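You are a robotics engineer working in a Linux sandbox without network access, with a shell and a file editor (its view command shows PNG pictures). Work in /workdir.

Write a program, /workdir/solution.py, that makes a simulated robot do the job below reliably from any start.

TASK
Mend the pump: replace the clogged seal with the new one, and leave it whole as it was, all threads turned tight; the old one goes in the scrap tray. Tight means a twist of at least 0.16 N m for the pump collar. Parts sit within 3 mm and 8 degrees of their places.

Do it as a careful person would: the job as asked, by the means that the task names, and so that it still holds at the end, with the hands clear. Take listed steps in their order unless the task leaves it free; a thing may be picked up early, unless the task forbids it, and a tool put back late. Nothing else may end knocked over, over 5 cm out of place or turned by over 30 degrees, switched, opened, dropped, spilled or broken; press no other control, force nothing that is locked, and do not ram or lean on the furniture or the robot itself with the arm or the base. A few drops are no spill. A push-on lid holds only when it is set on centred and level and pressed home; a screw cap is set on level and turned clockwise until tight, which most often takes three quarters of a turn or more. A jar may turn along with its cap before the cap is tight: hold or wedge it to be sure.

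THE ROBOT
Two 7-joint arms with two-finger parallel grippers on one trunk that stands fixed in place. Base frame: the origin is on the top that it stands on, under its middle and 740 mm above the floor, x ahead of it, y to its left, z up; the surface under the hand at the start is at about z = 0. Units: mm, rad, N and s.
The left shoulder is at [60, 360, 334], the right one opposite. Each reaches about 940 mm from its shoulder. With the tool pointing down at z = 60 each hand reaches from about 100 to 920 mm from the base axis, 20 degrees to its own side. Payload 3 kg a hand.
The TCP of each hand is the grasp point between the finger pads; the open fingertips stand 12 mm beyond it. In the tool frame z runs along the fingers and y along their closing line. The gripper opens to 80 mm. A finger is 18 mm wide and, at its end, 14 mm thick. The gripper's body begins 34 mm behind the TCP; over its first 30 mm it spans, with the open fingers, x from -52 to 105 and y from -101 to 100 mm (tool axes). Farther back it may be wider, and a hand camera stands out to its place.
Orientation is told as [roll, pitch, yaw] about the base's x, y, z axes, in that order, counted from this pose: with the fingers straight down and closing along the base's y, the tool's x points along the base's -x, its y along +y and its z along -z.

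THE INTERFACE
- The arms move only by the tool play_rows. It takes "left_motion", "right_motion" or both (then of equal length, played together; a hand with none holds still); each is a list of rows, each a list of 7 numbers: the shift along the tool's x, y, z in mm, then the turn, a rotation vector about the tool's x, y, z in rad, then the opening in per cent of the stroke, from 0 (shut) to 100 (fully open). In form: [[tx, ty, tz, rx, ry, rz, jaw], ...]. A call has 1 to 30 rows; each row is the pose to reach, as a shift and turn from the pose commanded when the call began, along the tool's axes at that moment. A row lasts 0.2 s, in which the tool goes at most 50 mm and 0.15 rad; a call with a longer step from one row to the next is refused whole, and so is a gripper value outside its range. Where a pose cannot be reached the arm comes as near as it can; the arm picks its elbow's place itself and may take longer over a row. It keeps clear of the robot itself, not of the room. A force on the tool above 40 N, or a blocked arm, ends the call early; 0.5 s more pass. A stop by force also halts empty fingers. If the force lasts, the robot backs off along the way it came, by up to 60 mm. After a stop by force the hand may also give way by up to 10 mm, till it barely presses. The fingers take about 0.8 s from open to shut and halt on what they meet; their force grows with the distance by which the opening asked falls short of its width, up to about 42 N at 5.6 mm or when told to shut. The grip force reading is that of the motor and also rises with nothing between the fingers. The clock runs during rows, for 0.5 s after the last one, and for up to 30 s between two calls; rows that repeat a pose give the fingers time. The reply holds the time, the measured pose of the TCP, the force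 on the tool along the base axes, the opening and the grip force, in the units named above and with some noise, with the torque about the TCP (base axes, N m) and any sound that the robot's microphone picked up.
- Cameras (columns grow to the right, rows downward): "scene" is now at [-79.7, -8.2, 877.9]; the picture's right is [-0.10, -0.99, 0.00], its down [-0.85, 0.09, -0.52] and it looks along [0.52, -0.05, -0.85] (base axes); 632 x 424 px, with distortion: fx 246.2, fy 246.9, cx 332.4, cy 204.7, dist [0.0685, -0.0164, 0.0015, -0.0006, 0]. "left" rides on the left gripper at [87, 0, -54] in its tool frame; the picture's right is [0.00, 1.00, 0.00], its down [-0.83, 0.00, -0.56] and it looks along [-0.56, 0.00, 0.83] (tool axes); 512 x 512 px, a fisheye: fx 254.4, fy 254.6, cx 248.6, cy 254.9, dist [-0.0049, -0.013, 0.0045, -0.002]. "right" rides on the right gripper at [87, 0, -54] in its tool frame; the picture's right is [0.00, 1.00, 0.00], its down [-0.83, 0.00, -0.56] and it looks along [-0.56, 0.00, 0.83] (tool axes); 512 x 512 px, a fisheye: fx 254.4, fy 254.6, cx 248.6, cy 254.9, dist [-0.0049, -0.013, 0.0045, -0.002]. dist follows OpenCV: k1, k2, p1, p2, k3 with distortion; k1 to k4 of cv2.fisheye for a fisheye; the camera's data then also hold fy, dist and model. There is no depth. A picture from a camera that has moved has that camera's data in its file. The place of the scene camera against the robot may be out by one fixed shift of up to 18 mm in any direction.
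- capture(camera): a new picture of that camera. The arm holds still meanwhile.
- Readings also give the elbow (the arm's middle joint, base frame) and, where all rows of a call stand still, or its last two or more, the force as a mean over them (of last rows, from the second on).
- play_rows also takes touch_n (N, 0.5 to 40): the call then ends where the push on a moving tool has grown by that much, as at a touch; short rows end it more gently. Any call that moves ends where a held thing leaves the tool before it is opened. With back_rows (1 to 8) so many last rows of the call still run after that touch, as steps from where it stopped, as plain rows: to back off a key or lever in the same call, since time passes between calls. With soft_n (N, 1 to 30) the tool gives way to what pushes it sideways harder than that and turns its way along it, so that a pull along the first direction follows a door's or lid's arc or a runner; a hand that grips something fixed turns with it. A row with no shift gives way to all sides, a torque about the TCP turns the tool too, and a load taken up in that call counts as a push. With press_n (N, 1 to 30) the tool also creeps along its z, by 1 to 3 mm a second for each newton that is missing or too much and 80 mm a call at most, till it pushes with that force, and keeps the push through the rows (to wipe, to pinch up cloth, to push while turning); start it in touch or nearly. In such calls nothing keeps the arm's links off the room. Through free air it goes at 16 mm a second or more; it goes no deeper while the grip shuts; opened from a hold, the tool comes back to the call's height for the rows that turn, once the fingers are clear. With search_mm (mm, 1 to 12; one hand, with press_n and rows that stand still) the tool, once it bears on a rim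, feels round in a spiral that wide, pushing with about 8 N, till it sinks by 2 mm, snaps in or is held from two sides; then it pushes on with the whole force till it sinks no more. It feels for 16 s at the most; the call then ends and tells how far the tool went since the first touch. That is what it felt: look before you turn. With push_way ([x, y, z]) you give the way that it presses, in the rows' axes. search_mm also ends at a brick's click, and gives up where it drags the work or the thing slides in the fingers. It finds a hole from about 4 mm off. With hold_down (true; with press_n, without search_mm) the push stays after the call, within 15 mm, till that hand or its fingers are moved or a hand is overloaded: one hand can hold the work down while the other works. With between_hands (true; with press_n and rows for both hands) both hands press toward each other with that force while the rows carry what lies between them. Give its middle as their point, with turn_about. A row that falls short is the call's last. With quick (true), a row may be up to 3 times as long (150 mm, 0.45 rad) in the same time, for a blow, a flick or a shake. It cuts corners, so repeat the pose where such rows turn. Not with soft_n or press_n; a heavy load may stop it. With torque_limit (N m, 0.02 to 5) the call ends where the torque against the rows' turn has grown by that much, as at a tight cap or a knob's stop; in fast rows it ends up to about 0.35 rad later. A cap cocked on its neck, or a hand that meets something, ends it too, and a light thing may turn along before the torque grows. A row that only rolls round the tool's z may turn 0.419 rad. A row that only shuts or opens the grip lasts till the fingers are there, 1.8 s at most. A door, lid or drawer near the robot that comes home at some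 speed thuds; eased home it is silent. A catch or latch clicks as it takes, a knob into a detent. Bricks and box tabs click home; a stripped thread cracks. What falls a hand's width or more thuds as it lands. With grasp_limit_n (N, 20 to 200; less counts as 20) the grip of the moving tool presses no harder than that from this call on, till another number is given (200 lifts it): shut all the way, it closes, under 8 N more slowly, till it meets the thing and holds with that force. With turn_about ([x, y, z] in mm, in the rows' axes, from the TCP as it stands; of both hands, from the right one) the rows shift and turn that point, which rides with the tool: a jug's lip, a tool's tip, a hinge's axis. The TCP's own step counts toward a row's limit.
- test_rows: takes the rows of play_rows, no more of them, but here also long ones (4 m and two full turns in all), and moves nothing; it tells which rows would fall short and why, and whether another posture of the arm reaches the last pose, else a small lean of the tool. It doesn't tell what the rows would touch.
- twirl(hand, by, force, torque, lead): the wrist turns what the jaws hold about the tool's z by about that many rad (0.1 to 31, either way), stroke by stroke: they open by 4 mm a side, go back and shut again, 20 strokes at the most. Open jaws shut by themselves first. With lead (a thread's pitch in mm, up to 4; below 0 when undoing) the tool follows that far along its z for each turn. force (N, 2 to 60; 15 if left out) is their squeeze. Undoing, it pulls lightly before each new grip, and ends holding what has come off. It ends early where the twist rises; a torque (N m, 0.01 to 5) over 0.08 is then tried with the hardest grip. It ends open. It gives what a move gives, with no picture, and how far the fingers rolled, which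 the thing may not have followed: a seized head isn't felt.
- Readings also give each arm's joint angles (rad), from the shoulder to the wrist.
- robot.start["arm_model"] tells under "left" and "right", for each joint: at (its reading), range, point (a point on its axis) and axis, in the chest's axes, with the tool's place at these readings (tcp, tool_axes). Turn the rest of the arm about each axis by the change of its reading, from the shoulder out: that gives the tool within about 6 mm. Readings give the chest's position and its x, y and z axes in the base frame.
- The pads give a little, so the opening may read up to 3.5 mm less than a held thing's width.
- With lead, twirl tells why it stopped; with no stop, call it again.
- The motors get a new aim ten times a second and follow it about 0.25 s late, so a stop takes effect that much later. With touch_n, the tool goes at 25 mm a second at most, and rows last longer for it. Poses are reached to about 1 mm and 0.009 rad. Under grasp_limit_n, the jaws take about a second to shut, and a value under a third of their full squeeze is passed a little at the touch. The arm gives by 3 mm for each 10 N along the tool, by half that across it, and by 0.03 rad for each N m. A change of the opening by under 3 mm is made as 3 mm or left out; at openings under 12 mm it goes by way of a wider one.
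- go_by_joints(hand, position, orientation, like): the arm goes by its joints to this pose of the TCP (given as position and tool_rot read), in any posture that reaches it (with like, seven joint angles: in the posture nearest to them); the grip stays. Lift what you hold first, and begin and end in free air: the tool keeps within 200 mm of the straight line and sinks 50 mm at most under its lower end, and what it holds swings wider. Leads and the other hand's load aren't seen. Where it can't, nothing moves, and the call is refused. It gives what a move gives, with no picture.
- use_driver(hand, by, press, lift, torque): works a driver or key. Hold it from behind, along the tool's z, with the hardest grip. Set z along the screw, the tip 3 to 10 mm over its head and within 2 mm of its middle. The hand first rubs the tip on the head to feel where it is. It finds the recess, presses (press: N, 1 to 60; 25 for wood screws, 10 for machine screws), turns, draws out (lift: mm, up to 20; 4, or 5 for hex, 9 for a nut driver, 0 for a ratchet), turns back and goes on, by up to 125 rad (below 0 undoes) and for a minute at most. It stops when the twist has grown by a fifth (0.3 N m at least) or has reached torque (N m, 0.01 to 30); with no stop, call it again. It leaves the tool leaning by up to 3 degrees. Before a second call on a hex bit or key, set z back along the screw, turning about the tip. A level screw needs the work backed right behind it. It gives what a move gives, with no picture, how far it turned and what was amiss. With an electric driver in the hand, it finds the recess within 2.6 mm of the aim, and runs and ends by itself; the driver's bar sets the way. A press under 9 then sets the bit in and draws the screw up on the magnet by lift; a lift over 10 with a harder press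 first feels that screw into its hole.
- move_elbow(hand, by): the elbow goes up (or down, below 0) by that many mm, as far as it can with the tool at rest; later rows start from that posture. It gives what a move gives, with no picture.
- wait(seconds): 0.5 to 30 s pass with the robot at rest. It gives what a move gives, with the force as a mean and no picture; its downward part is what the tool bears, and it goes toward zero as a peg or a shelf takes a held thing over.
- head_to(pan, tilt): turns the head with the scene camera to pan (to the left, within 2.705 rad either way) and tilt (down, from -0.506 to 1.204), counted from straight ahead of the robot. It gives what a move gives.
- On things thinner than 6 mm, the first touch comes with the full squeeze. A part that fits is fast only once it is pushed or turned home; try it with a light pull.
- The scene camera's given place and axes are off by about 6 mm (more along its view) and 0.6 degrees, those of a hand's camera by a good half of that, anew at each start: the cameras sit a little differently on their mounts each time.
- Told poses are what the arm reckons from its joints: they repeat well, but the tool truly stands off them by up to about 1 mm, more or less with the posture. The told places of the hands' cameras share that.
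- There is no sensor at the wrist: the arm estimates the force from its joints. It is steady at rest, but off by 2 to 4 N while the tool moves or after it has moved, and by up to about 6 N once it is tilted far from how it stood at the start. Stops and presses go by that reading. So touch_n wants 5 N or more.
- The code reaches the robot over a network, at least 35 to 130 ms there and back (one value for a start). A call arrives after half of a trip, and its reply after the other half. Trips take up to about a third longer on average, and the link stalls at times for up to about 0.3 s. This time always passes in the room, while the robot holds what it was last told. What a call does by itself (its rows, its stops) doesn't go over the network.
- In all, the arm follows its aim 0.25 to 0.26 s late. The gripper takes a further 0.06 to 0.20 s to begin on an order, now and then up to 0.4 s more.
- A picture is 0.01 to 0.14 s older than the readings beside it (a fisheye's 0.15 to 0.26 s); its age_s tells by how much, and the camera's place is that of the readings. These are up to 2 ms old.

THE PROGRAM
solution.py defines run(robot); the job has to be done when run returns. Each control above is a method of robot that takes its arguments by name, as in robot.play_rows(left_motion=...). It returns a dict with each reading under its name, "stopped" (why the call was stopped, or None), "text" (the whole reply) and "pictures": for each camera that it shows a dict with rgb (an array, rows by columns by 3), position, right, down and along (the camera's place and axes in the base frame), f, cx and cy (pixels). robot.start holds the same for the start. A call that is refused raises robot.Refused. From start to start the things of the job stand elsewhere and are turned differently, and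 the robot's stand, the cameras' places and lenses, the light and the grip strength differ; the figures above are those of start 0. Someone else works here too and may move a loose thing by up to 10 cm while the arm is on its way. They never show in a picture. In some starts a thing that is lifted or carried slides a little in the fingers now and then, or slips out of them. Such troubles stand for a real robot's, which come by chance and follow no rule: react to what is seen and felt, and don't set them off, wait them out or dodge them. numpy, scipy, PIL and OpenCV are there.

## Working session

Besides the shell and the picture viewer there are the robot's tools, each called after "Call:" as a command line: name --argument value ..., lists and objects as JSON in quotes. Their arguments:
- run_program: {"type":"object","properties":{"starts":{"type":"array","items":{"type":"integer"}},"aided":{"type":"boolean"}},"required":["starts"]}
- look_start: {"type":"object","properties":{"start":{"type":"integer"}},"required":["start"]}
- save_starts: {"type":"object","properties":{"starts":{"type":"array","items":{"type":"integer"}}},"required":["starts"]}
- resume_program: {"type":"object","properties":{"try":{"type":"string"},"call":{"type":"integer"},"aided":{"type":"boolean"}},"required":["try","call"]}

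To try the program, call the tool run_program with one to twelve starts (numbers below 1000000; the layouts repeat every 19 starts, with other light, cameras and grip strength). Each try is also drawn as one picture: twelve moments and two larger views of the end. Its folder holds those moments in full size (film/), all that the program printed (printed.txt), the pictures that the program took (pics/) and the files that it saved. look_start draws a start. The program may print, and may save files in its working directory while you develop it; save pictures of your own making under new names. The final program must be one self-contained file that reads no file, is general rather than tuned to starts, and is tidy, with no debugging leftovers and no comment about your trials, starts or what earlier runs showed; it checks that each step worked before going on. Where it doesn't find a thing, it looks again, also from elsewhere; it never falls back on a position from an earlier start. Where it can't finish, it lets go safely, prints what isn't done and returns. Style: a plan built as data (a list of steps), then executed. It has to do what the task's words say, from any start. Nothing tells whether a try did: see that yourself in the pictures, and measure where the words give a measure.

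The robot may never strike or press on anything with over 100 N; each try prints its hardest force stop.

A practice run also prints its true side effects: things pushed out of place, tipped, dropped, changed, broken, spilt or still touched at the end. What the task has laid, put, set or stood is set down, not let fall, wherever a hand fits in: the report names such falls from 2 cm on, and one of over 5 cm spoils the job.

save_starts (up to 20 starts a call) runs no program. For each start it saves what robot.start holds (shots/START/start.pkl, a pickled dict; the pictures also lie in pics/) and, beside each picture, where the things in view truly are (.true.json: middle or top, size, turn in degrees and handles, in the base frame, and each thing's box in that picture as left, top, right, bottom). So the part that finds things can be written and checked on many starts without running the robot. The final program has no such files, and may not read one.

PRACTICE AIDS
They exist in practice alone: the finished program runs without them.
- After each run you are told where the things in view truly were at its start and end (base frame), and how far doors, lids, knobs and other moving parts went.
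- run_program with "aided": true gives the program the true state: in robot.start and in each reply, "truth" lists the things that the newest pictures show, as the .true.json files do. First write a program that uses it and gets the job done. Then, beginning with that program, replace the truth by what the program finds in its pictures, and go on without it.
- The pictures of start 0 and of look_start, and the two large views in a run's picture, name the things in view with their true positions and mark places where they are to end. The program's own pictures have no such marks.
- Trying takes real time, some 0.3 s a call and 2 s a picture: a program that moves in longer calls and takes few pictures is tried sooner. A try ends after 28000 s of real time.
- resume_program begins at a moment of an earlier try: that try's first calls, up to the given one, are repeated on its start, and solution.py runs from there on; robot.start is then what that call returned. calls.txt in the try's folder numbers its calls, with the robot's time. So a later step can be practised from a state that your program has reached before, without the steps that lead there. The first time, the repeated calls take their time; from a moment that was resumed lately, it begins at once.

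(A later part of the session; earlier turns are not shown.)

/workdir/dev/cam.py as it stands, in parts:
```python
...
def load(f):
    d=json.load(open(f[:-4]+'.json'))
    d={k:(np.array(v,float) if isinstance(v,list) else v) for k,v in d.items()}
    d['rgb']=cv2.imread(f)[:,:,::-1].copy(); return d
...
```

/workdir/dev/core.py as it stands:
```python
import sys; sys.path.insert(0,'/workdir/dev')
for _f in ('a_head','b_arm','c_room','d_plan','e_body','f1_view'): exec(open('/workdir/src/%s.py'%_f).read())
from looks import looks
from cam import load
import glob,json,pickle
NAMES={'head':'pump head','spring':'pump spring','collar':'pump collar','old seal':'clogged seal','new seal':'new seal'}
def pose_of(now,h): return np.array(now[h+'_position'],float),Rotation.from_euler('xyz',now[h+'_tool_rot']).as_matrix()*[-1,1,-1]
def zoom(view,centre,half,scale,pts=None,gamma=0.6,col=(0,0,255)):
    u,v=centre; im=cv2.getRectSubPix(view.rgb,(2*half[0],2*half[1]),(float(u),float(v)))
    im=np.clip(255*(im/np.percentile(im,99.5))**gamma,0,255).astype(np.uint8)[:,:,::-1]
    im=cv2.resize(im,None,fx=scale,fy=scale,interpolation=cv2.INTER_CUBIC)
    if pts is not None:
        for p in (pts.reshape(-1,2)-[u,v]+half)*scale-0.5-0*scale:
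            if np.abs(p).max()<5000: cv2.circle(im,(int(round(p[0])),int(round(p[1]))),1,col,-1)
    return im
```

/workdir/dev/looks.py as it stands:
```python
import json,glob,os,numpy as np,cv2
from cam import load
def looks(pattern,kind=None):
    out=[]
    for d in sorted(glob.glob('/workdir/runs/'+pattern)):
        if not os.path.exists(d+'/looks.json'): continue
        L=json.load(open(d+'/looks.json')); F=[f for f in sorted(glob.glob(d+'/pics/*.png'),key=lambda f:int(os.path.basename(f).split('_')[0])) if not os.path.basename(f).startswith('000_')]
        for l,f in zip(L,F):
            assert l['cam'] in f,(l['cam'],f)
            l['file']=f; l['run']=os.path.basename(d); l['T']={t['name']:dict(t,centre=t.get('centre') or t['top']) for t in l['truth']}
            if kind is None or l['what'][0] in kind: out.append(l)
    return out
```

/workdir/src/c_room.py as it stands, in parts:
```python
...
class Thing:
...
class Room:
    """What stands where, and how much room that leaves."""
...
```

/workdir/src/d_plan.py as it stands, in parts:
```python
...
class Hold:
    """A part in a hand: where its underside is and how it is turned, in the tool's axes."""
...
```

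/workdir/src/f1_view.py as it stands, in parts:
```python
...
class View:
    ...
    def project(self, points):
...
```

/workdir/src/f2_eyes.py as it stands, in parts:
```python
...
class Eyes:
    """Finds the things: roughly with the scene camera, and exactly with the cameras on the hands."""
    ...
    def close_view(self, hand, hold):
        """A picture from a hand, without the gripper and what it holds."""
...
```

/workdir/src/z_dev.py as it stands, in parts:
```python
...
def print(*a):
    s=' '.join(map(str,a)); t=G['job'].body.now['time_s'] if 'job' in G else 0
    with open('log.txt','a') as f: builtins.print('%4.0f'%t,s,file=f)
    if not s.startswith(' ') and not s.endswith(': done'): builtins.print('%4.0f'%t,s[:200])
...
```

View /workdir/runs/025_start112/film.png

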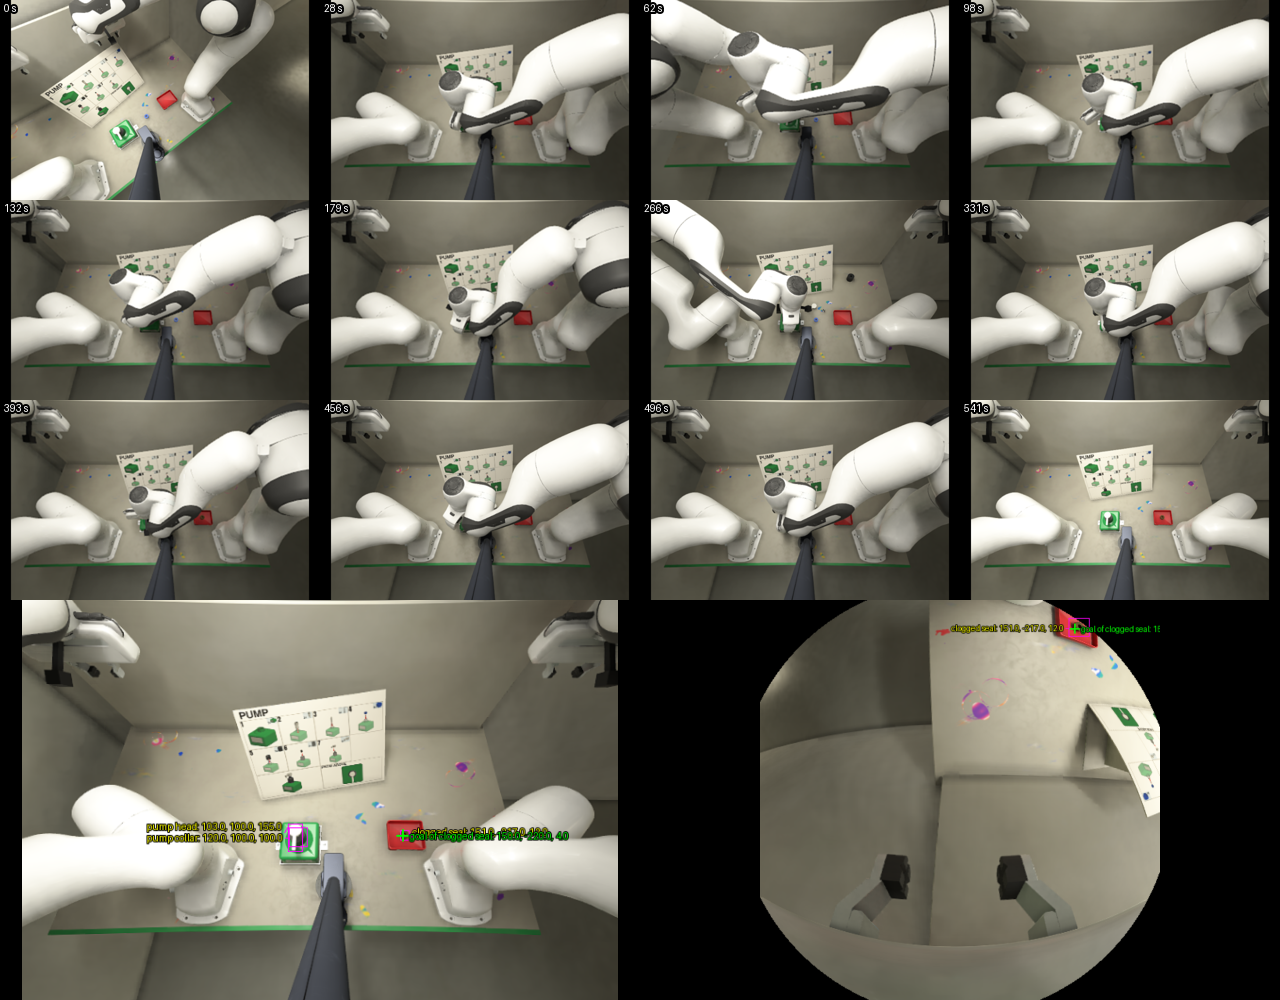

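Call:
run_program --starts '[116,200,201,202,203,204,205,206,207,208,209,210]' --aided true

```text
start 116: the program ran to its end; ended at 745 s after 517 calls; force stops 0; side effects: none; picture: runs/026_start116/film.png
truly, at the start (base frame, mm): new seal middle [245.0, -29.0, 8.0], turned -154.0 degrees; pump collar middle [170.0, 100.0, 100.0], turned -90.0 degrees; pump head middle [152.0, 100.0, 154.0], turned -90.0 degrees; scrap tray top [205.0, -137.0, 4.0], turned 97.0 degrees; pump leaflet middle [434.0, 31.0, 133.0], turned -85.0 degrees
truly, at the end (base frame, mm): pump plunger middle [169.0, 100.0, 105.0], turned -90.0 degrees; new seal middle [169.0, 100.0, 109.0], turned -141.0 degrees; pump spring middle [239.0, -12.0, 9.0], turned -175.0 degrees; pump collar middle [170.0, 100.0, 100.0], turned 42.0 degrees; pump head middle [232.0, 268.0, 11.0], turned 20.0 degrees; clogged seal middle [205.0, -136.0, 12.0], turned -107.0 degrees; scrap tray top [205.0, -137.0, 4.0], turned 97.0 degrees
 145 set the spring aside: the spring slipped out of the fingers
 450 put the spring back: the right arm was stopped on its way: stopped (right hand): the held thing left the tool; the commanded pose is now the measured one
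 684 put the spring back: the spring does not get to the pump
 697 put the spring back: the fingers closed to 27 mm on the spring
 709 put the spring back: the fingers closed to 27 mm on the spring
 722 put the spring back: the fingers closed to 27 mm on the spring
 735 put the spring back: the fingers closed to 27 mm on the spring
 745 Not done: put the spring back; press the head on; check the spout; take the hands clear

start 200: the program ran to its end; ended at 570 s after 334 calls; force stops 0; side effects: none; picture: runs/026_start200/film.png
truly, at the start (base frame, mm): pump plunger middle [170.0, -50.0, 105.0], turned -90.0 degrees; new seal middle [69.0, -179.0, 8.0], turned -144.0 degrees; pump spring middle [170.0, -50.0, 131.0], turned -90.0 degrees; pump collar middle [170.0, -50.0, 100.0], turned -90.0 degrees; pump head middle [152.0, -50.0, 154.0], turned -90.0 degrees; scrap tray top [233.0, -218.0, 4.0], turned 75.0 degrees; pump leaflet middle [451.0, -108.0, 133.0], turned -104.0 degrees; scrap tray middle [233.0, -218.0, 13.0], turned 75.0 degrees
truly, at the end (base frame, mm): pump spring middle [169.0, -50.0, 131.0], turned -50.0 degrees; pump collar middle [170.0, -50.0, 100.0], turned -1.0 degrees; pump head middle [152.0, -49.0, 154.0], turned -91.0 degrees; clogged seal middle [231.0, -215.0, 12.0], turned -130.0 degrees; scrap tray top [233.0, -218.0, 4.0], turned 75.0 degrees
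 157 set the spring aside: the spring slipped out of the fingers
 570 The pump is mended.

start 201: the program ran to its end; ended at 507 s after 307 calls; force stops 0; side effects: none; picture: runs/026_start201/film.png
truly, at the start (base frame, mm): new seal middle [211.0, 0.0, 8.0], turned 14.0 degrees; pump collar middle [120.0, 100.0, 100.0], turned -90.0 degrees; pump head middle [102.0, 100.0, 154.0], turned -90.0 degrees; scrap tray top [181.0, -115.0, 4.0], turned -170.0 degrees; pump leaflet middle [434.0, 90.0, 133.0], turned -89.0 degrees
truly, at the end (base frame, mm): new seal middle [120.0, 100.0, 109.0], turned 24.0 degrees; pump collar middle [120.0, 100.0, 100.0], turned -40.0 degrees; pump head middle [103.0, 100.0, 154.0], turned -89.0 degrees; clogged seal middle [178.0, -114.0, 12.0], turned 74.0 degrees; scrap tray top [181.0, -115.0, 4.0], turned -170.0 degrees
 507 The pump is mended.

start 202: the program ran to its end; ended at 554 s after 329 calls; force stops 0; side effects: none; picture: runs/026_start202/film.png
truly, at the start (base frame, mm): new seal middle [63.0, -135.0, 8.0], turned 4.0 degrees; pump collar middle [170.0, 50.0, 100.0], turned -90.0 degrees; pump head middle [152.0, 50.0, 154.0], turned -90.0 degrees; scrap tray top [233.0, -177.0, 4.0], turned -98.0 degrees; pump leaflet middle [384.0, 153.0, 133.0], turned -101.0 degrees; scrap tray middle [233.0, -177.0, 13.0], turned -98.0 degrees
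truly, at the end (base frame, mm): pump barrel middle [170.0, 50.0, 64.0], turned -90.0 degrees; pump plunger middle [170.0, 50.0, 105.0], turned -90.0 degrees; new seal middle [170.0, 50.0, 109.0], turned 8.0 degrees; pump spring middle [170.0, 51.0, 131.0], turned 34.0 degrees; pump collar middle [170.0, 50.0, 100.0], turned 162.0 degrees; pump head middle [152.0, 49.0, 154.0], turned -89.0 degrees; clogged seal middle [233.0, -175.0, 12.0], turned -102.0 degrees; scrap tray top [233.0, -177.0, 4.0], turned -98.0 degrees
 554 The pump is mended.

start 203: the program ran to its end; ended at 540 s after 334 calls; force stops 0; side effects: none; picture: runs/026_start203/film.png
truly, at the start (base frame, mm): new seal middle [277.0, -65.0, 8.0], turned -136.0 degrees; pump collar middle [170.0, 150.0, 100.0], turned -90.0 degrees; pump head middle [152.0, 150.0, 154.0], turned -90.0 degrees; scrap tray top [163.0, -146.0, 4.0], turned -22.0 degrees; pump leaflet middle [388.0, 237.0, 133.0], turned -92.0 degrees
truly, at the end (base frame, mm): pump plunger middle [170.0, 150.0, 105.0], turned -90.0 degrees; new seal middle [170.0, 151.0, 109.0], turned -115.0 degrees; pump spring middle [170.0, 150.0, 131.0], turned -29.0 degrees; pump collar middle [170.0, 150.0, 100.0], turned -112.0 degrees; pump head middle [152.0, 150.0, 154.0], turned -89.0 degrees; clogged seal middle [164.0, -147.0, 12.0], turned 79.0 degrees; scrap tray top [163.0, -146.0, 4.0], turned -22.0 degrees; pump leaflet middle [388.0, 237.0, 133.0], turned -92.0 degrees
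 540 The pump is mended.

start 204: the program ran to its end; ended at 491 s after 309 calls; force stops 0; side effects: none; picture: runs/026_start204/film.png
truly, at the start (base frame, mm): new seal middle [166.0, -72.0, 8.0], turned -50.0 degrees; pump collar middle [120.0, 100.0, 100.0], turned -90.0 degrees; pump head middle [102.0, 100.0, 154.0], turned -90.0 degrees; scrap tray top [132.0, -172.0, 4.0], turned -21.0 degrees; pump leaflet middle [399.0, 36.0, 133.0], turned -97.0 degrees
truly, at the end (base frame, mm): new seal middle [120.0, 100.0, 109.0], turned -67.0 degrees; pump collar middle [120.0, 100.0, 100.0], turned -141.0 degrees; pump head middle [102.0, 99.0, 154.0], turned -90.0 degrees; clogged seal middle [130.0, -174.0, 12.0], turned 151.0 degrees; scrap tray top [132.0, -172.0, 4.0], turned -21.0 degrees
 491 The pump is mended.

start 205: the program ran to its end; ended at 561 s after 331 calls; force stops 0; side effects: none; picture: runs/026_start205/film.png
truly, at the start (base frame, mm): new seal middle [246.0, -9.0, 8.0], turned -35.0 degrees; pump collar middle [170.0, 100.0, 100.0], turned -90.0 degrees; pump head middle [152.0, 100.0, 154.0], turned -90.0 degrees; scrap tray top [200.0, -220.0, 4.0], turned -90.0 degrees; pump leaflet middle [463.0, -10.0, 133.0], turned -77.0 degrees; scrap tray middle [200.0, -220.0, 13.0], turned -90.0 degrees
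truly, at the end (base frame, mm): new seal middle [170.0, 100.0, 109.0], turned -31.0 degrees; pump spring middle [170.0, 101.0, 131.0], turned -91.0 degrees; pump collar middle [170.0, 100.0, 100.0], turned -18.0 degrees; pump head middle [152.0, 100.0, 155.0], turned -91.0 degrees; clogged seal middle [202.0, -221.0, 12.0], turned -164.0 degrees; scrap tray top [200.0, -220.0, 4.0], turned -90.0 degrees
 561 The pump is mended.

start 206: the program ran to its end; ended at 533 s after 322 calls; force stops 0; side effects: none; picture: runs/026_start206/film.png
truly, at the start (base frame, mm): new seal middle [108.0, -29.0, 8.0], turned 61.0 degrees; pump collar middle [170.0, 150.0, 100.0], turned -90.0 degrees; pump head middle [152.0, 150.0, 154.0], turned -90.0 degrees; scrap tray top [145.0, -147.0, 4.0], turned -19.0 degrees; pump leaflet middle [456.0, 84.0, 133.0], turned -90.0 degrees
truly, at the end (base frame, mm): pump barrel middle [170.0, 150.0, 64.0], turned -90.0 degrees; pump plunger middle [170.0, 150.0, 105.0], turned -89.0 degrees; new seal middle [170.0, 150.0, 109.0], turned 62.0 degrees; pump collar middle [170.0, 150.0, 100.0], turned -61.0 degrees; pump head middle [153.0, 150.0, 154.0], turned -91.0 degrees; clogged seal middle [144.0, -149.0, 12.0], turned 94.0 degrees; scrap tray top [145.0, -147.0, 4.0], turned -19.0 degrees
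 533 The pump is mended.

start 207: the program ran to its end; ended at 543 s after 331 calls; force stops 0; side effects: none; picture: runs/026_start207/film.png
truly, at the start (base frame, mm): new seal middle [136.0, -55.0, 8.0], turned 124.0 degrees; pump collar middle [120.0, 100.0, 100.0], turned -90.0 degrees; pump head middle [102.0, 100.0, 154.0], turned -90.0 degrees; scrap tray top [150.0, -220.0, 4.0], turned -90.0 degrees; pump leaflet middle [402.0, 53.0, 133.0], turned -79.0 degrees; scrap tray middle [150.0, -220.0, 13.0], turned -90.0 degrees; green paint jug middle [120.0, 100.0, 46.0], turned -90.0 degrees
truly, at the end (base frame, mm): new seal middle [120.0, 100.0, 109.0], turned 108.0 degrees; pump collar middle [120.0, 100.0, 100.0], turned -87.0 degrees; pump head middle [102.0, 99.0, 155.0], turned -87.0 degrees; clogged seal middle [149.0, -222.0, 12.0], turned -7.0 degrees; scrap tray top [150.0, -220.0, 4.0], turned -90.0 degrees
 543 The pump is mended.

start 208: the program ran to its end; ended at 532 s after 319 calls; force stops 0; side effects: none; picture: runs/026_start208/film.png
truly, at the start (base frame, mm): pump plunger middle [170.0, 150.0, 105.0], turned -90.0 degrees; new seal middle [128.0, 0.0, 8.0], turned -46.0 degrees; pump spring middle [170.0, 150.0, 131.0], turned -90.0 degrees; pump collar middle [170.0, 150.0, 100.0], turned -90.0 degrees; pump head middle [152.0, 150.0, 154.0], turned -90.0 degrees; scrap tray top [200.0, -170.0, 4.0], turned -90.0 degrees; pump leaflet middle [460.0, 68.0, 133.0], turned -94.0 degrees; green paint jug middle [170.0, 150.0, 46.0], turned -90.0 degrees
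truly, at the end (base frame, mm): pump plunger middle [170.0, 150.0, 105.0], turned -90.0 degrees; new seal middle [170.0, 150.0, 109.0], turned -55.0 degrees; pump spring middle [170.0, 150.0, 131.0], turned -57.0 degrees; pump collar middle [170.0, 150.0, 100.0], turned -80.0 degrees; pump head middle [153.0, 149.0, 155.0], turned -90.0 degrees; clogged seal middle [200.0, -173.0, 12.0], turned 143.0 degrees; scrap tray top [200.0, -170.0, 4.0], turned -90.0 degrees
 142 set the spring aside: the spring slipped out of the fingers
 532 The pump is mended.

start 209: the program ran to its end; ended at 531 s after 333 calls; force stops 0; side effects: none; picture: runs/026_start209/film.png
truly, at the start (base frame, mm): new seal middle [139.0, -52.0, 8.0], turned 20.0 degrees; pump collar middle [120.0, 100.0, 100.0], turned -90.0 degrees; pump head middle [102.0, 100.0, 154.0], turned -90.0 degrees; scrap tray top [150.0, -220.0, 4.0], turned -90.0 degrees; pump leaflet middle [409.0, 199.0, 133.0], turned -87.0 degrees; green paint jug middle [120.0, 100.0, 46.0], turned -90.0 degrees
truly, at the end (base frame, mm): new seal middle [120.0, 100.0, 109.0], turned 5.0 degrees; pump spring middle [120.0, 101.0, 131.0], turned -90.0 degrees; pump collar middle [120.0, 100.0, 100.0], turned -71.0 degrees; pump head middle [103.0, 100.0, 154.0], turned -91.0 degrees; clogged seal middle [149.0, -219.0, 12.0], turned -3.0 degrees; scrap tray top [150.0, -220.0, 4.0], turned -90.0 degrees; pump leaflet middle [409.0, 199.0, 133.0], turned -87.0 degrees
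 531 The pump is mended.

start 210: the program ran to its end; ended at 560 s after 328 calls; force stops 0; side effects: none; picture: runs/026_start210/film.png
truly, at the start (base frame, mm): new seal middle [207.0, -168.0, 8.0], turned -105.0 degrees; pump collar middle [170.0, 50.0, 100.0], turned -90.0 degrees; pump head middle [152.0, 50.0, 154.0], turned -90.0 degrees; scrap tray top [200.0, -270.0, 4.0], turned -90.0 degrees; pump leaflet middle [367.0, 84.0, 133.0], turned -87.0 degrees; scrap tray middle [200.0, -270.0, 13.0], turned -90.0 degrees
truly, at the end (base frame, mm): pump barrel middle [170.0, 50.0, 64.0], turned -90.0 degrees; pump plunger middle [170.0, 50.0, 105.0], turned -90.0 degrees; new seal middle [170.0, 50.0, 109.0], turned -86.0 degrees; pump spring middle [170.0, 51.0, 131.0], turned 117.0 degrees; pump collar middle [170.0, 50.0, 100.0], turned -107.0 degrees; pump head middle [152.0, 50.0, 154.0], turned -92.0 degrees; clogged seal middle [211.0, -274.0, 12.0], turned -14.0 degrees; scrap tray top [200.0, -270.0, 4.0], turned -90.0 degrees
 343 set the collar on: the collar has been moved
 560 The pump is mended.
```

```bash
cd /workdir; cut -c1-230 runs/026_start116/log.txt | grep -v "glance.*[0-9]$" | awk '($1>=110 && $1<=165) || ($1>=425 && $1<=520)'; for s in 200 208; do echo == $s; cut -c1-230 runs/026_start$s/log.txt | grep -v "glance.*[0-9]$" | awk '($1>=115 && $1<=175)'; done
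```

```text
 110    see #9 right head True [225.3 284.8   0. ] shift [-0.4  0.2  0. ] err [-0.7  0.3  0. ] yaw -0.4 yaw -70.4 [0.62] 
 110 set the head aside: done
 118   station right [170.   99.7 136. ] [-57.   0.   0.]
 122    see #11 right spring True [169.9  99.7   0. ] shift [-0.1  0.   0. ] err [-0.1 -0.3  0. ] yaw -70.4 [0.6] 
 127    lower right to 136.0: +0.8 [0.4, -0.6, 1.3]
 129    width 17.6
 132   station right [ 405.  -315.1   16.6] [-120.    0.    0.]
 142    | play_rows stopped in row 4 (right hand): the held thing left the tool; the commanded pose is now the measured one
 144    lower right to 16.6: +17.8 [-1.8, -0.7, 0.7]
 145 set the spring aside: the spring slipped out of the fingers
 148   station right [ 404.8 -315.1  120. ] [-150.    0.    0.]
 151    see #14 right spring True [ 403.3 -314.5    0. ] shift [-1.5  0.7  0. ] err [ 0.3 -0.5  0. ]  [0.82] 
 151 set the spring aside: done
 154   station right [169.9  99.7 121. ] [155.   0.   0.]
 161    see #16 right collar True [169.2  99.9   0. ] shift [-0.6  0.2  0. ] err [-0.8 -0.1  0. ] yaw -70.4 [0.61] 
 427 turn the collar tight: done
 430   station right [ 403.3 -314.5   16. ] [-30.   0.   0.]
 438    see #36 right spring True [ 403.  -313.2    0. ] shift [-0.4  1.2  0. ] err [-0.   0.8  0. ]  [0.77] 
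 443    lower right to 16.0: -0.2 [-1.2, -1.7, 1.1]
 445    width 17.0
 448   station right [169.1 100.4 135.8] [40.  0.  0.]
 450    | go_by_joints stopped (right hand): the held thing left the tool; the commanded pose is now the measured one
 450 put the spring back: the right arm was stopped on its way: stopped (right hand): the held thing left the tool; the commanded pose is now the measured one
 452   station right [ 415.2 -308.7  120. ] [-150.    0.    0.]
 458    see #39 right spring True [ 394.4 -326.3    0. ] shift [-20.8 -17.6   0. ] err [-0.6 -0.3  3. ] TILT 90  [0.79] 
 460   station right [ 394.4 -326.3   16. ] [-170.    0.    0.]
 463    see #41 right spring True [ 393.6 -326.     0. ] shift [-0.8  0.3  0. ] err [-1.4 -0.   3. ] TILT 90  [0.63] 
 467    lower right to 16.0: +0.5 [-1.1, -2.2, 1.2]
 469    width 16.6
 472   station right [168.8 100.1 136.6] [-100.   -0.    0.]
 481    see #43 right jug True [169.5  99.8   0. ] shift [ 0.7 -0.5  0. ] err [-0.5 -0.2  0. ] yaw -70.4 [0.45] held err [-0.2 -0.2  3.1] TILT 90
 485    lower right to 136.6: +32.4 [-1.1, 0.0, 0.7]
 489    lower right to 136.6: +32.5 [-1.8, 0.0, 3.2]
 493    lower right to 136.6: +32.4 [-2.1, -1.3, 1.5]
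 498    lower right to 136.6: +32.4 [-1.1, 0.1, 2.8]
 502    lower right to 136.6: +32.4 [-0.8, -3.2, 3.4]
 505   station right [195.1 -30.1  16.6] [-60.  -0.   0.]
 514    lower right to 16.6: +0.4 [-0.6, -1.2, 2.9]
 518    see #45 right spring True [195.7 -32.1   0. ] shift [ 1.  -2.1  0. ] err [ 0.7 -2.1  2. ] TILT 90  [0.65] 
== 200
 120   station left [285.1 104.8  18.9] [111.   0.   0.]
 130    lower left to 18.9: +0.4 [2.6, 0.1, -0.2]
 133    see #9 left head True [285.5 104.6   0. ] shift [-0.2 -0.7  0. ] err [-1.   0.3  0. ] yaw -0.2 yaw 122.8 [0.4, 0.4, 0.24, 0.23] 
 133 set the head aside: done
 142   station left [169.8 -50.  136. ] [99.  0.  0.]
 147    see #11 left spring True [169.3 -49.5   0. ] shift [-0.5  0.5  0. ] err [-0.7  0.5  0. ] yaw 122.8 [0.53] 
 152    lower left to 136.0: +0.6 [-0.4, -0.9, 0.2]
 154    width 17.3
 156    | play_rows stopped in row 9 (left hand): the held thing left the tool; the commanded pose is now the measured one
 157 set the spring aside: the spring slipped out of the fingers
 162   station left [169.3 -49.5 136. ] [94.  0.  0.]
 164    see #13 left spring True [169.2 -49.    0. ] shift [-0.1  0.5  0. ] err [-0.8  1.   0. ] yaw 122.8 [0.49] 
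 169    lower left to 136.0: -0.1 [1.8, -2.8, 0.5]
 171    width 17.0
 175   station left [299.3  15.2  15.7] [160.   0.  -0.]
== 208
 116    lower right to 18.2: -0.5 [1.5, 1.0, 1.0]
 120    see #9 right head True [255.1 -14.1   0. ] shift [ 0.1 -0.1  0. ] err [ 0.5 -0.   0. ] yaw -0.7 yaw 140.3 [0.47, 0.47, 0.19, 0.18] 
 120 set the head aside: done
 127   station right [170.9 150.  136. ] [177.   0.   0.]
 132    see #11 right spring True [170.3 150.    0. ] shift [-0.6 -0.   0. ] err [ 0.3 -0.   0. ] yaw 140.3 [0.62] 
 137    lower right to 136.0: -0.6 [1.7, -0.5, 1.0]
 139    width 17.5
 140    | play_rows stopped in row 5 (right hand): the held thing left the tool; the commanded pose is now the measured one
 142 set the spring aside: the spring slipped out of the fingers
 148   station right [170.3 150.  136. ] [-173.    0.    0.]
 150    see #13 right spring True [170.5 149.7   0. ] shift [ 0.2 -0.3  0. ] err [ 0.5 -0.3  0. ] yaw 140.3 [0.7] 
 155    lower right to 136.0: -0.2 [1.2, -0.9, 1.9]
 157    width 17.5
 160   station right [300.1  45.   15.8] [-170.    0.   -0.]
 167    lower right to 15.8: -0.5 [2.1, -0.3, 1.6]
 171    see #15 right spring True [301.7  45.7   0. ] shift [1.4 0.6 0. ] err [0.7 0.7 0. ]  [0.74] 
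 171 set the spring aside: done
 174   station right [170.5 149.7 121. ] [-140.    0.    0.]
```

```bash
cd /workdir; export OMP_NUM_THREADS=1; cat > dev/ev3.py <<'EOF'
exec(open('/workdir/dev/core.py').read()); exec(open('/workdir/src/f2_eyes.py').read())
np.set_printoptions(suppress=True,linewidth=200,precision=2)
import time
class FakeBody:
    def __init__(s,l): s.l=l
    def picture(s,c): return load(s.l['file'])
    def pose(s,h): return pose_of(s.l['now'],h)
    def width(s,h): return s.l['now'][h+'_gripper_width']
def setup(l):
    room=Room({n:Thing(np.array(v[:3]),*v[3:]) for n,v in l['things'].items()}); e=Eyes(FakeBody(l),room)
    e.mounts={k:[np.array(x) for x in m] for k,m in l['mounts'].items()}
    h=l['hold'] and Hold(l['hold'][0],l['hold'][1],np.array(l['hold'][2]),np.array(l['hold'][3]))
    return e,e.close_view(l['cam'],h)
EOF
cat > tmp/c6.py <<'EOF'
exec(open('dev/ev3.py').read())
out=[];up=[]
for l in looks('02[56]*'):
    t=l['T'].get('pump spring')
    if l['cam']=='scene' or not t or t['centre'][2]>20: continue
    p,R=pose_of(l['now'],l['cam'])
    if np.linalg.norm((p-t['centre'])[:2])>60 or (not t['tilt'] and len(up)>=12): continue
    e,v=setup(l); im=zoom(v,v.project(np.array(t['centre'])),(32,32),5,gamma=0.8)
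    (out if t['tilt'] else up).append(im)
    if t['tilt']: print(l['file'][-20:],t,p)
out=(out+[out[0]*0]*18)[:18]+up[:6]
cv2.imwrite('tmp/m2.png',np.vstack([np.hstack(out[i:i+6]) for i in (0,6,12,18)]))
EOF
python3 tmp/c6.py
```

```text
6/pics/308_right.png {'name': 'pump spring', 'centre': [395.0, -326.0, 9.0], 'size': [18.0, 18.0, 22.0], 'yaw': 132.0, 'tilt': 90, 'foot_top_z': [-3.0, 21.0]} [ 415.5 -308.2  119.6]
6/pics/314_right.png {'name': 'pump spring', 'centre': [395.0, -326.0, 9.0], 'size': [18.0, 18.0, 22.0], 'yaw': 132.0, 'tilt': 90, 'foot_top_z': [-3.0, 21.0]} [ 394.7 -326.1   60.7]
6/pics/359_right.png {'name': 'pump spring', 'centre': [195.0, -30.0, 9.0], 'size': [18.0, 18.0, 22.0], 'yaw': -149.0, 'tilt': 90, 'foot_top_z': [-2.0, 19.0]} [195.1 -30.1  61.7]
6/pics/365_right.png {'name': 'pump spring', 'centre': [195.0, -30.0, 9.0], 'size': [18.0, 18.0, 22.0], 'yaw': -149.0, 'tilt': 90, 'foot_top_z': [-2.0, 19.0]} [195.9 -31.8  61. ]
6/pics/409_right.png {'name': 'pump spring', 'centre': [231.0, -31.0, 9.0], 'size': [18.0, 18.0, 22.0], 'yaw': 175.0, 'tilt': 90, 'foot_top_z': [-2.0, 19.0]} [224.9 -29.7  60.8]
6/pics/415_right.png {'name': 'pump spring', 'centre': [231.0, -31.0, 9.0], 'size': [18.0, 18.0, 22.0], 'yaw': 175.0, 'tilt': 90, 'foot_top_z': [-2.0, 19.0]} [231.1 -31.4  60.7]
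6/pics/457_right.png {'name': 'pump spring', 'centre': [257.0, -15.0, 9.0], 'size': [18.0, 18.0, 22.0], 'yaw': 75.0, 'tilt': 90, 'foot_top_z': [-2.0, 19.0]} [255.1 -15.   61.5]
6/pics/463_right.png {'name': 'pump spring', 'centre': [257.0, -15.0, 9.0], 'size': [18.0, 18.0, 22.0], 'yaw': 75.0, 'tilt': 90, 'foot_top_z': [-2.0, 19.0]} [255.8 -13.9  61.5]
6/pics/505_right.png {'name': 'pump spring', 'centre': [240.0, -12.0, 9.0], 'size': [18.0, 18.0, 22.0], 'yaw': -175.0, 'tilt': 90, 'foot_top_z': [-2.0, 19.0]} [239.9 -15.2  60.3]
6/pics/511_right.png {'name': 'pump spring', 'centre': [240.0, -12.0, 9.0], 'size': [18.0, 18.0, 22.0], 'yaw': -175.0, 'tilt': 90, 'foot_top_z': [-2.0, 19.0]} [239.4 -12.1  61.1]
6/pics/521_right.png {'name': 'pump spring', 'centre': [239.0, -12.0, 9.0], 'size': [18.0, 18.0, 22.0], 'yaw': -175.0, 'tilt': 90, 'foot_top_z': [-2.0, 19.0]} [240.8 -13.3  60.7]
6/pics/531_right.png {'name': 'pump spring', 'centre': [240.0, -12.0, 9.0], 'size': [18.0, 18.0, 22.0], 'yaw': -175.0, 'tilt': 90, 'foot_top_z': [-2.0, 19.0]} [240.7 -12.5  61.1]
6/pics/541_right.png {'name': 'pump spring', 'centre': [239.0, -12.0, 9.0], 'size': [18.0, 18.0, 22.0], 'yaw': -175.0, 'tilt': 90, 'foot_top_z': [-2.0, 19.0]} [240.4 -13.4  60.7]
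```

View /workdir/tmp/m2.png

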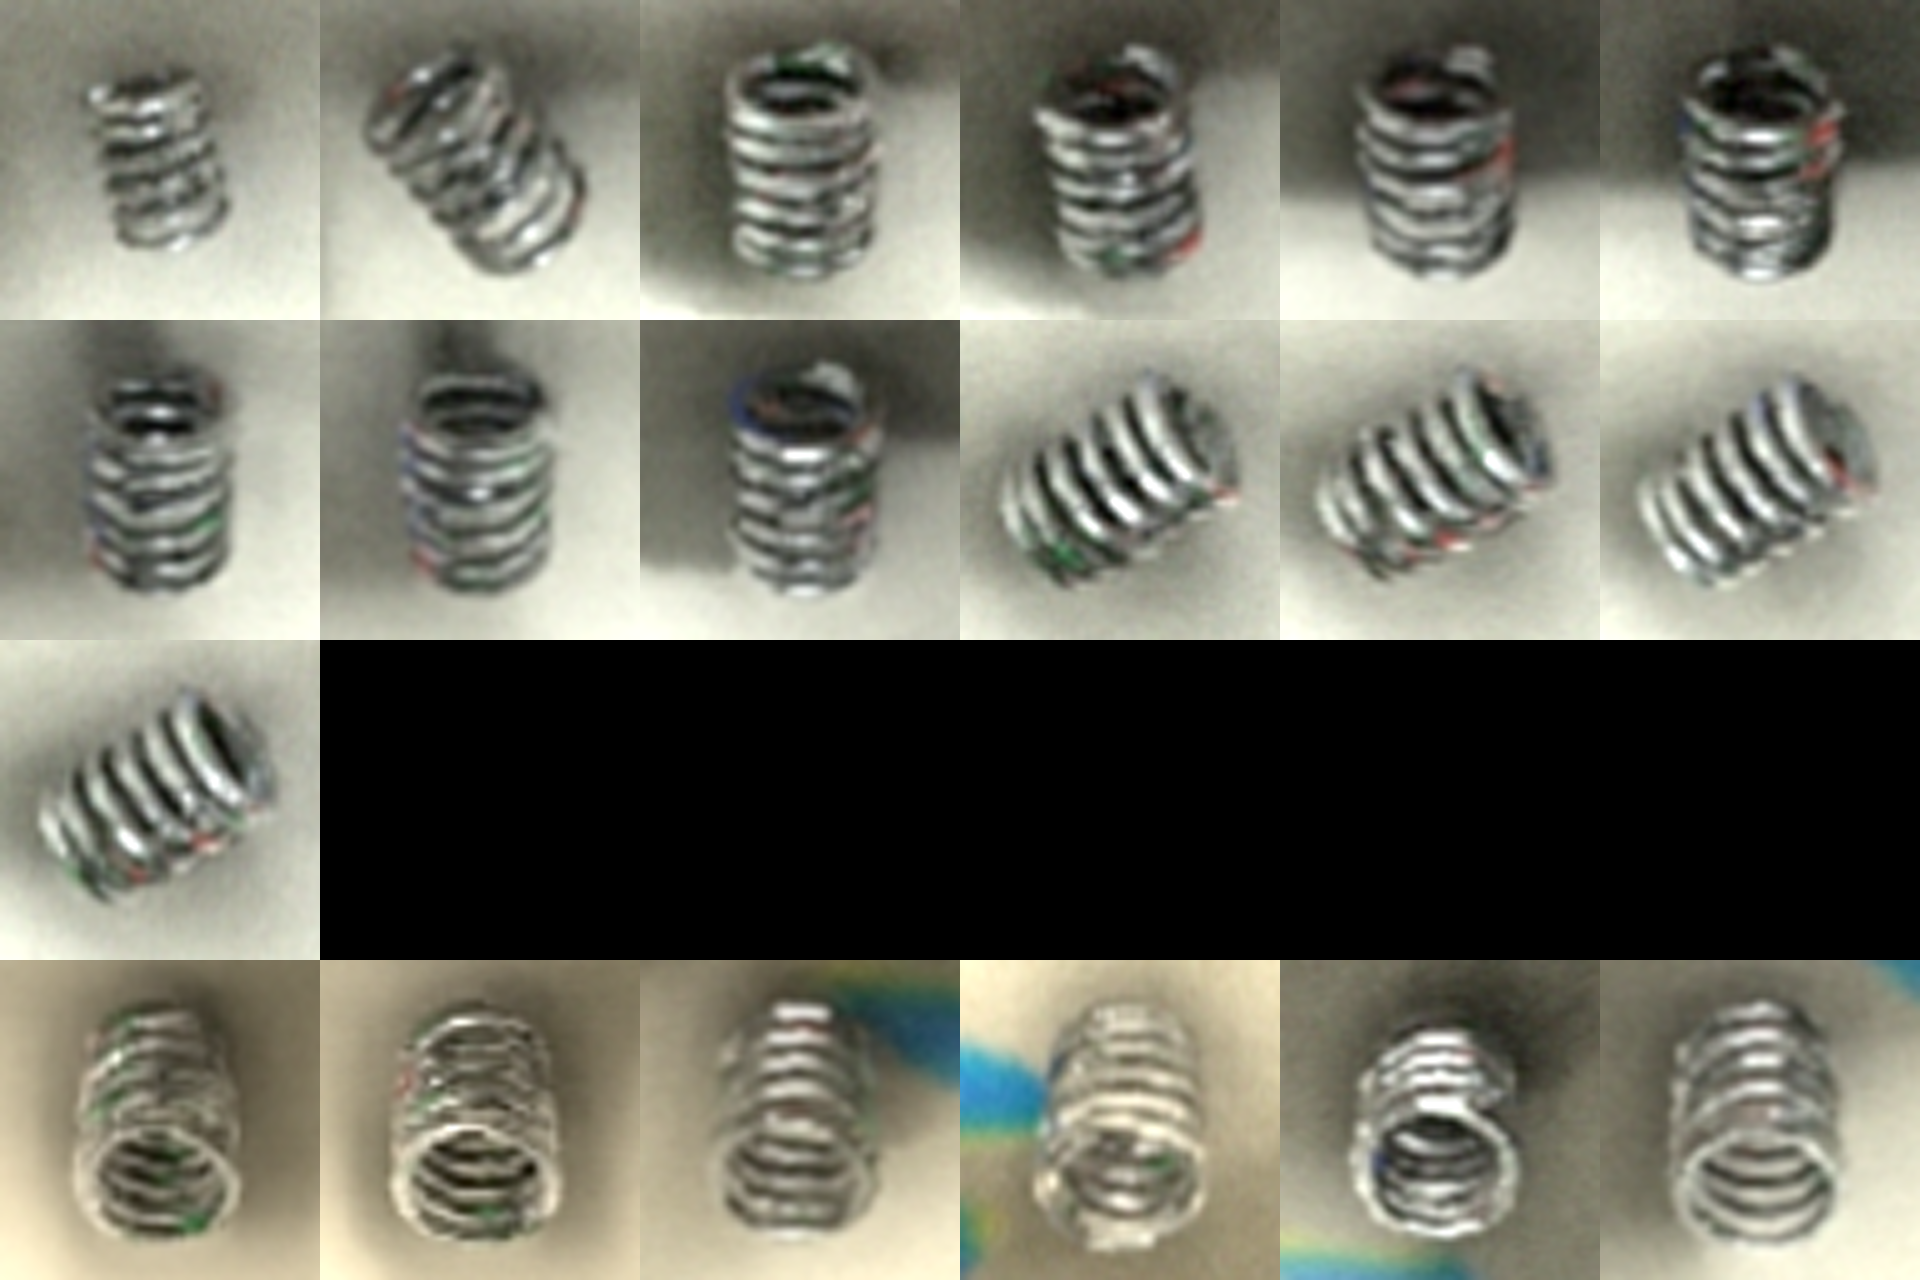

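Call:
run_program --starts '[211,212,213,214,215,216,217,218,219,220,221,222]' --aided true

```text
start 211: the program ran to its end; ended at 508 s after 317 calls; force stops 1, the hardest at 40 N; side effects: none; picture: runs/027_start211/film.png
truly, at the start (base frame, mm): new seal middle [245.0, -29.0, 8.0], turned -154.0 degrees; pump collar middle [170.0, 100.0, 100.0], turned -90.0 degrees; pump head middle [152.0, 100.0, 154.0], turned -90.0 degrees; scrap tray top [205.0, -137.0, 4.0], turned 97.0 degrees; pump leaflet middle [434.0, 31.0, 133.0], turned -85.0 degrees; scrap tray middle [205.0, -137.0, 13.0], turned 97.0 degrees
truly, at the end (base frame, mm): new seal middle [170.0, 100.0, 109.0], turned -144.0 degrees; pump collar middle [170.0, 100.0, 100.0], turned -47.0 degrees; pump head middle [152.0, 100.0, 154.0], turned -90.0 degrees; clogged seal middle [203.0, -136.0, 12.0], turned 84.0 degrees; scrap tray top [205.0, -137.0, 4.0], turned 97.0 degrees
 508 The pump is mended.

start 212: the program ran to its end; ended at 598 s after 349 calls; force stops 0; side effects: none; picture: runs/027_start212/film.png
truly, at the start (base frame, mm): new seal middle [162.0, -59.0, 8.0], turned -179.0 degrees; pump collar middle [170.0, 150.0, 100.0], turned -90.0 degrees; pump head middle [152.0, 150.0, 154.0], turned -90.0 degrees; scrap tray top [166.0, -143.0, 4.0], turned -180.0 degrees; pump leaflet middle [359.0, 87.0, 133.0], turned -93.0 degrees
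truly, at the end (base frame, mm): pump plunger middle [170.0, 150.0, 105.0], turned -90.0 degrees; new seal middle [170.0, 150.0, 109.0], turned -81.0 degrees; pump spring middle [170.0, 150.0, 131.0], turned 60.0 degrees; pump collar middle [170.0, 150.0, 100.0], turned -72.0 degrees; pump head middle [152.0, 150.0, 154.0], turned -90.0 degrees; clogged seal middle [168.0, -144.0, 12.0], turned -22.0 degrees; scrap tray top [166.0, -143.0, 4.0], turned -180.0 degrees
 598 The pump is mended.

start 213: the program ran to its end; ended at 652 s after 415 calls; force stops 0; side effects: none; picture: runs/027_start213/film.png
truly, at the start (base frame, mm): new seal middle [119.0, 24.0, 8.0], turned 4.0 degrees; pump collar middle [70.0, 150.0, 100.0], turned -90.0 degrees; pump head middle [52.0, 150.0, 154.0], turned -90.0 degrees; scrap tray top [100.0, -170.0, 4.0], turned -90.0 degrees; pump leaflet middle [281.0, 241.0, 133.0], turned -92.0 degrees
truly, at the end (base frame, mm): new seal middle [70.0, 150.0, 109.0], turned -31.0 degrees; pump collar middle [70.0, 150.0, 100.0], turned -50.0 degrees; pump head middle [52.0, 150.0, 154.0], turned -91.0 degrees; clogged seal middle [102.0, -169.0, 12.0], turned 35.0 degrees; scrap tray top [100.0, -170.0, 4.0], turned -90.0 degrees; pump leaflet middle [281.0, 241.0, 133.0], turned -92.0 degrees
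 584 press the head on: the head has been moved
 652 The pump is mended.

start 214: the program ran to its end; ended at 536 s after 324 calls; force stops 0; side effects: none; picture: runs/027_start214/film.png
truly, at the start (base frame, mm): new seal middle [179.0, -12.0, 8.0], turned 19.0 degrees; pump collar middle [170.0, 150.0, 100.0], turned -90.0 degrees; pump head middle [152.0, 150.0, 154.0], turned -90.0 degrees; scrap tray top [138.0, -142.0, 4.0], turned -21.0 degrees; pump leaflet middle [447.0, 143.0, 133.0], turned -107.0 degrees
truly, at the end (base frame, mm): pump plunger middle [170.0, 150.0, 105.0], turned -92.0 degrees; new seal middle [170.0, 150.0, 109.0], turned 23.0 degrees; pump spring middle [170.0, 150.0, 131.0], turned 138.0 degrees; pump collar middle [170.0, 150.0, 100.0], turned -2.0 degrees; pump head middle [153.0, 150.0, 154.0], turned -90.0 degrees; clogged seal middle [136.0, -141.0, 12.0], turned 84.0 degrees; scrap tray top [138.0, -142.0, 4.0], turned -21.0 degrees
 482 press the head on: the head has been moved
 536 The pump is mended.

start 215: the program ran to its end; ended at 662 s after 447 calls; force stops 0; side effects: none; picture: runs/027_start215/film.png
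truly, at the start (base frame, mm): new seal middle [140.0, -11.0, 8.0], turned 129.0 degrees; pump collar middle [120.0, 200.0, 100.0], turned -90.0 degrees; pump head middle [102.0, 200.0, 154.0], turned -90.0 degrees; scrap tray top [150.0, -120.0, 4.0], turned -90.0 degrees; pump leaflet middle [324.0, 182.0, 133.0], turned -94.0 degrees
truly, at the end (base frame, mm): new seal middle [120.0, 200.0, 109.0], turned 126.0 degrees; pump collar middle [120.0, 200.0, 100.0], turned -20.0 degrees; pump head middle [102.0, 200.0, 153.0], turned -89.0 degrees; clogged seal middle [152.0, -120.0, 12.0], turned 87.0 degrees; scrap tray top [150.0, -120.0, 4.0], turned -90.0 degrees
 662 The pump is mended.

start 216: the program ran to its end; ended at 825 s after 538 calls; force stops 0; side effects: none; picture: runs/027_start216/film.png
truly, at the start (base frame, mm): new seal middle [179.0, -22.0, 8.0], turned 64.0 degrees; pump collar middle [120.0, 100.0, 100.0], turned -90.0 degrees; pump head middle [102.0, 100.0, 154.0], turned -90.0 degrees; scrap tray top [85.0, -124.0, 4.0], turned 78.0 degrees; pump leaflet middle [332.0, 55.0, 133.0], turned -93.0 degrees
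truly, at the end (base frame, mm): new seal middle [120.0, 99.0, 109.0], turned 141.0 degrees; pump spring middle [406.0, -390.0, 11.0], turned 100.0 degrees; pump collar middle [120.0, 99.0, 100.0], turned 13.0 degrees; pump head middle [420.0, -302.0, 11.0], turned 85.0 degrees; clogged seal middle [84.0, -120.0, 12.0], turned -85.0 degrees; scrap tray top [85.0, -124.0, 4.0], turned 78.0 degrees
 547 put the spring back: something is in the way of the spring
 597 put the spring back: something is in the way of the spring
 649 put the spring back: something is in the way of the spring
 704 put the spring back: something is in the way of the spring
 750 put the spring back: something is in the way of the spring
 802 put the spring back: something is in the way of the spring
 825 Not done: put the spring back; press the head on; check the spout; take the hands clear

start 217: the program ran to its end; ended at 516 s after 313 calls; force stops 0; side effects: none; picture: runs/027_start217/film.png
truly, at the start (base frame, mm): new seal middle [236.0, -75.0, 8.0], turned 51.0 degrees; pump collar middle [170.0, 50.0, 100.0], turned -90.0 degrees; pump head middle [152.0, 50.0, 154.0], turned -90.0 degrees; scrap tray top [200.0, -270.0, 4.0], turned -90.0 degrees; pump leaflet middle [480.0, -49.0, 133.0], turned -89.0 degrees
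truly, at the end (base frame, mm): pump barrel middle [170.0, 50.0, 64.0], turned -90.0 degrees; pump plunger middle [170.0, 50.0, 105.0], turned -91.0 degrees; new seal middle [170.0, 50.0, 109.0], turned 45.0 degrees; pump spring middle [170.0, 50.0, 131.0], turned -5.0 degrees; pump collar middle [170.0, 50.0, 100.0], turned -131.0 degrees; pump head middle [152.0, 50.0, 154.0], turned -90.0 degrees; clogged seal middle [213.0, -270.0, 12.0], turned -19.0 degrees; scrap tray top [200.0, -270.0, 4.0], turned -90.0 degrees
 516 The pump is mended.

start 218: the program ran to its end; ended at 620 s after 361 calls; force stops 0; side effects: none; picture: runs/027_start218/film.png
truly, at the start (base frame, mm): new seal middle [5.0, 99.0, 8.0], turned -95.0 degrees; pump collar middle [120.0, 100.0, 100.0], turned -90.0 degrees; pump head middle [102.0, 100.0, 154.0], turned -90.0 degrees; scrap tray top [197.0, -54.0, 4.0], turned -76.0 degrees; pump leaflet middle [388.0, 140.0, 133.0], turned -84.0 degrees; scrap tray middle [197.0, -54.0, 13.0], turned -76.0 degrees
truly, at the end (base frame, mm): pump collar middle [120.0, 100.0, 100.0], turned 167.0 degrees; pump head middle [103.0, 100.0, 155.0], turned -91.0 degrees; clogged seal middle [199.0, -57.0, 12.0], turned -96.0 degrees; scrap tray top [197.0, -54.0, 4.0], turned -76.0 degrees
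 163 set the spring aside: something is in the way of the spring
 365 fit the new seal: there is no free way for the right arm
 620 The pump is mended.

start 219: the program ran to its end; ended at 531 s after 325 calls; force stops 0; side effects: none; picture: runs/027_start219/film.png
truly, at the start (base frame, mm): new seal middle [69.0, -179.0, 8.0], turned -144.0 degrees; pump collar middle [170.0, -50.0, 100.0], turned -90.0 degrees; pump head middle [152.0, -50.0, 154.0], turned -90.0 degrees; scrap tray top [233.0, -218.0, 4.0], turned 75.0 degrees; pump leaflet middle [451.0, -108.0, 133.0], turned -104.0 degrees
truly, at the end (base frame, mm): pump spring middle [170.0, -50.0, 131.0], turned 178.0 degrees; pump collar middle [170.0, -50.0, 100.0], turned -54.0 degrees; pump head middle [152.0, -50.0, 154.0], turned -90.0 degrees; clogged seal middle [231.0, -219.0, 12.0], turned -67.0 degrees; scrap tray top [233.0, -218.0, 4.0], turned 75.0 degrees
 531 The pump is mended.

start 220: the program ran to its end; ended at 527 s after 318 calls; force stops 0; side effects: none; picture: runs/027_start220/film.png
truly, at the start (base frame, mm): new seal middle [211.0, 0.0, 8.0], turned 14.0 degrees; pump collar middle [120.0, 100.0, 100.0], turned -90.0 degrees; pump head middle [102.0, 100.0, 154.0], turned -90.0 degrees; scrap tray top [181.0, -115.0, 4.0], turned -170.0 degrees; pump leaflet middle [434.0, 90.0, 133.0], turned -89.0 degrees
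truly, at the end (base frame, mm): new seal middle [120.0, 100.0, 109.0], turned 28.0 degrees; pump collar middle [120.0, 100.0, 100.0], turned -78.0 degrees; pump head middle [102.0, 100.0, 154.0], turned -91.0 degrees; clogged seal middle [183.0, -117.0, 12.0], turned 90.0 degrees; scrap tray top [181.0, -115.0, 4.0], turned -170.0 degrees
 444 put the spring back: the spring slipped out of the fingers
 527 The pump is mended.

start 221: the program ran to its end; ended at 563 s after 326 calls; force stops 0; side effects: none; picture: runs/027_start221/film.png
truly, at the start (base frame, mm): new seal middle [63.0, -135.0, 8.0], turned 4.0 degrees; pump collar middle [170.0, 50.0, 100.0], turned -90.0 degrees; pump head middle [152.0, 50.0, 154.0], turned -90.0 degrees; scrap tray top [233.0, -177.0, 4.0], turned -98.0 degrees; pump leaflet middle [384.0, 154.0, 133.0], turned -101.0 degrees; scrap tray middle [233.0, -177.0, 13.0], turned -98.0 degrees
truly, at the end (base frame, mm): pump barrel middle [170.0, 50.0, 64.0], turned -90.0 degrees; pump plunger middle [170.0, 50.0, 105.0], turned -90.0 degrees; new seal middle [170.0, 50.0, 109.0], turned -16.0 degrees; pump spring middle [171.0, 50.0, 131.0], turned 55.0 degrees; pump collar middle [170.0, 50.0, 100.0], turned -131.0 degrees; pump head middle [152.0, 51.0, 153.0], turned -95.0 degrees; clogged seal middle [231.0, -176.0, 12.0], turned -94.0 degrees; scrap tray top [233.0, -177.0, 4.0], turned -98.0 degrees
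 563 The pump is mended.

start 222: the program ran to its end; ended at 540 s after 333 calls; force stops 0; side effects: none; picture: runs/027_start222/film.png
truly, at the start (base frame, mm): new seal middle [277.0, -65.0, 8.0], turned -136.0 degrees; pump collar middle [170.0, 150.0, 100.0], turned -90.0 degrees; pump head middle [152.0, 150.0, 154.0], turned -90.0 degrees; scrap tray top [163.0, -146.0, 4.0], turned -22.0 degrees; pump leaflet middle [388.0, 237.0, 133.0], turned -92.0 degrees
truly, at the end (base frame, mm): pump plunger middle [170.0, 150.0, 105.0], turned -90.0 degrees; new seal middle [170.0, 150.0, 109.0], turned -107.0 degrees; pump spring middle [170.0, 150.0, 131.0], turned -63.0 degrees; pump collar middle [170.0, 150.0, 100.0], turned -32.0 degrees; pump head middle [152.0, 148.0, 154.0], turned -85.0 degrees; clogged seal middle [165.0, -148.0, 12.0], turned 84.0 degrees; scrap tray top [163.0, -146.0, 4.0], turned -22.0 degrees; pump leaflet middle [388.0, 237.0, 133.0], turned -92.0 degrees
 540 The pump is mended.
```

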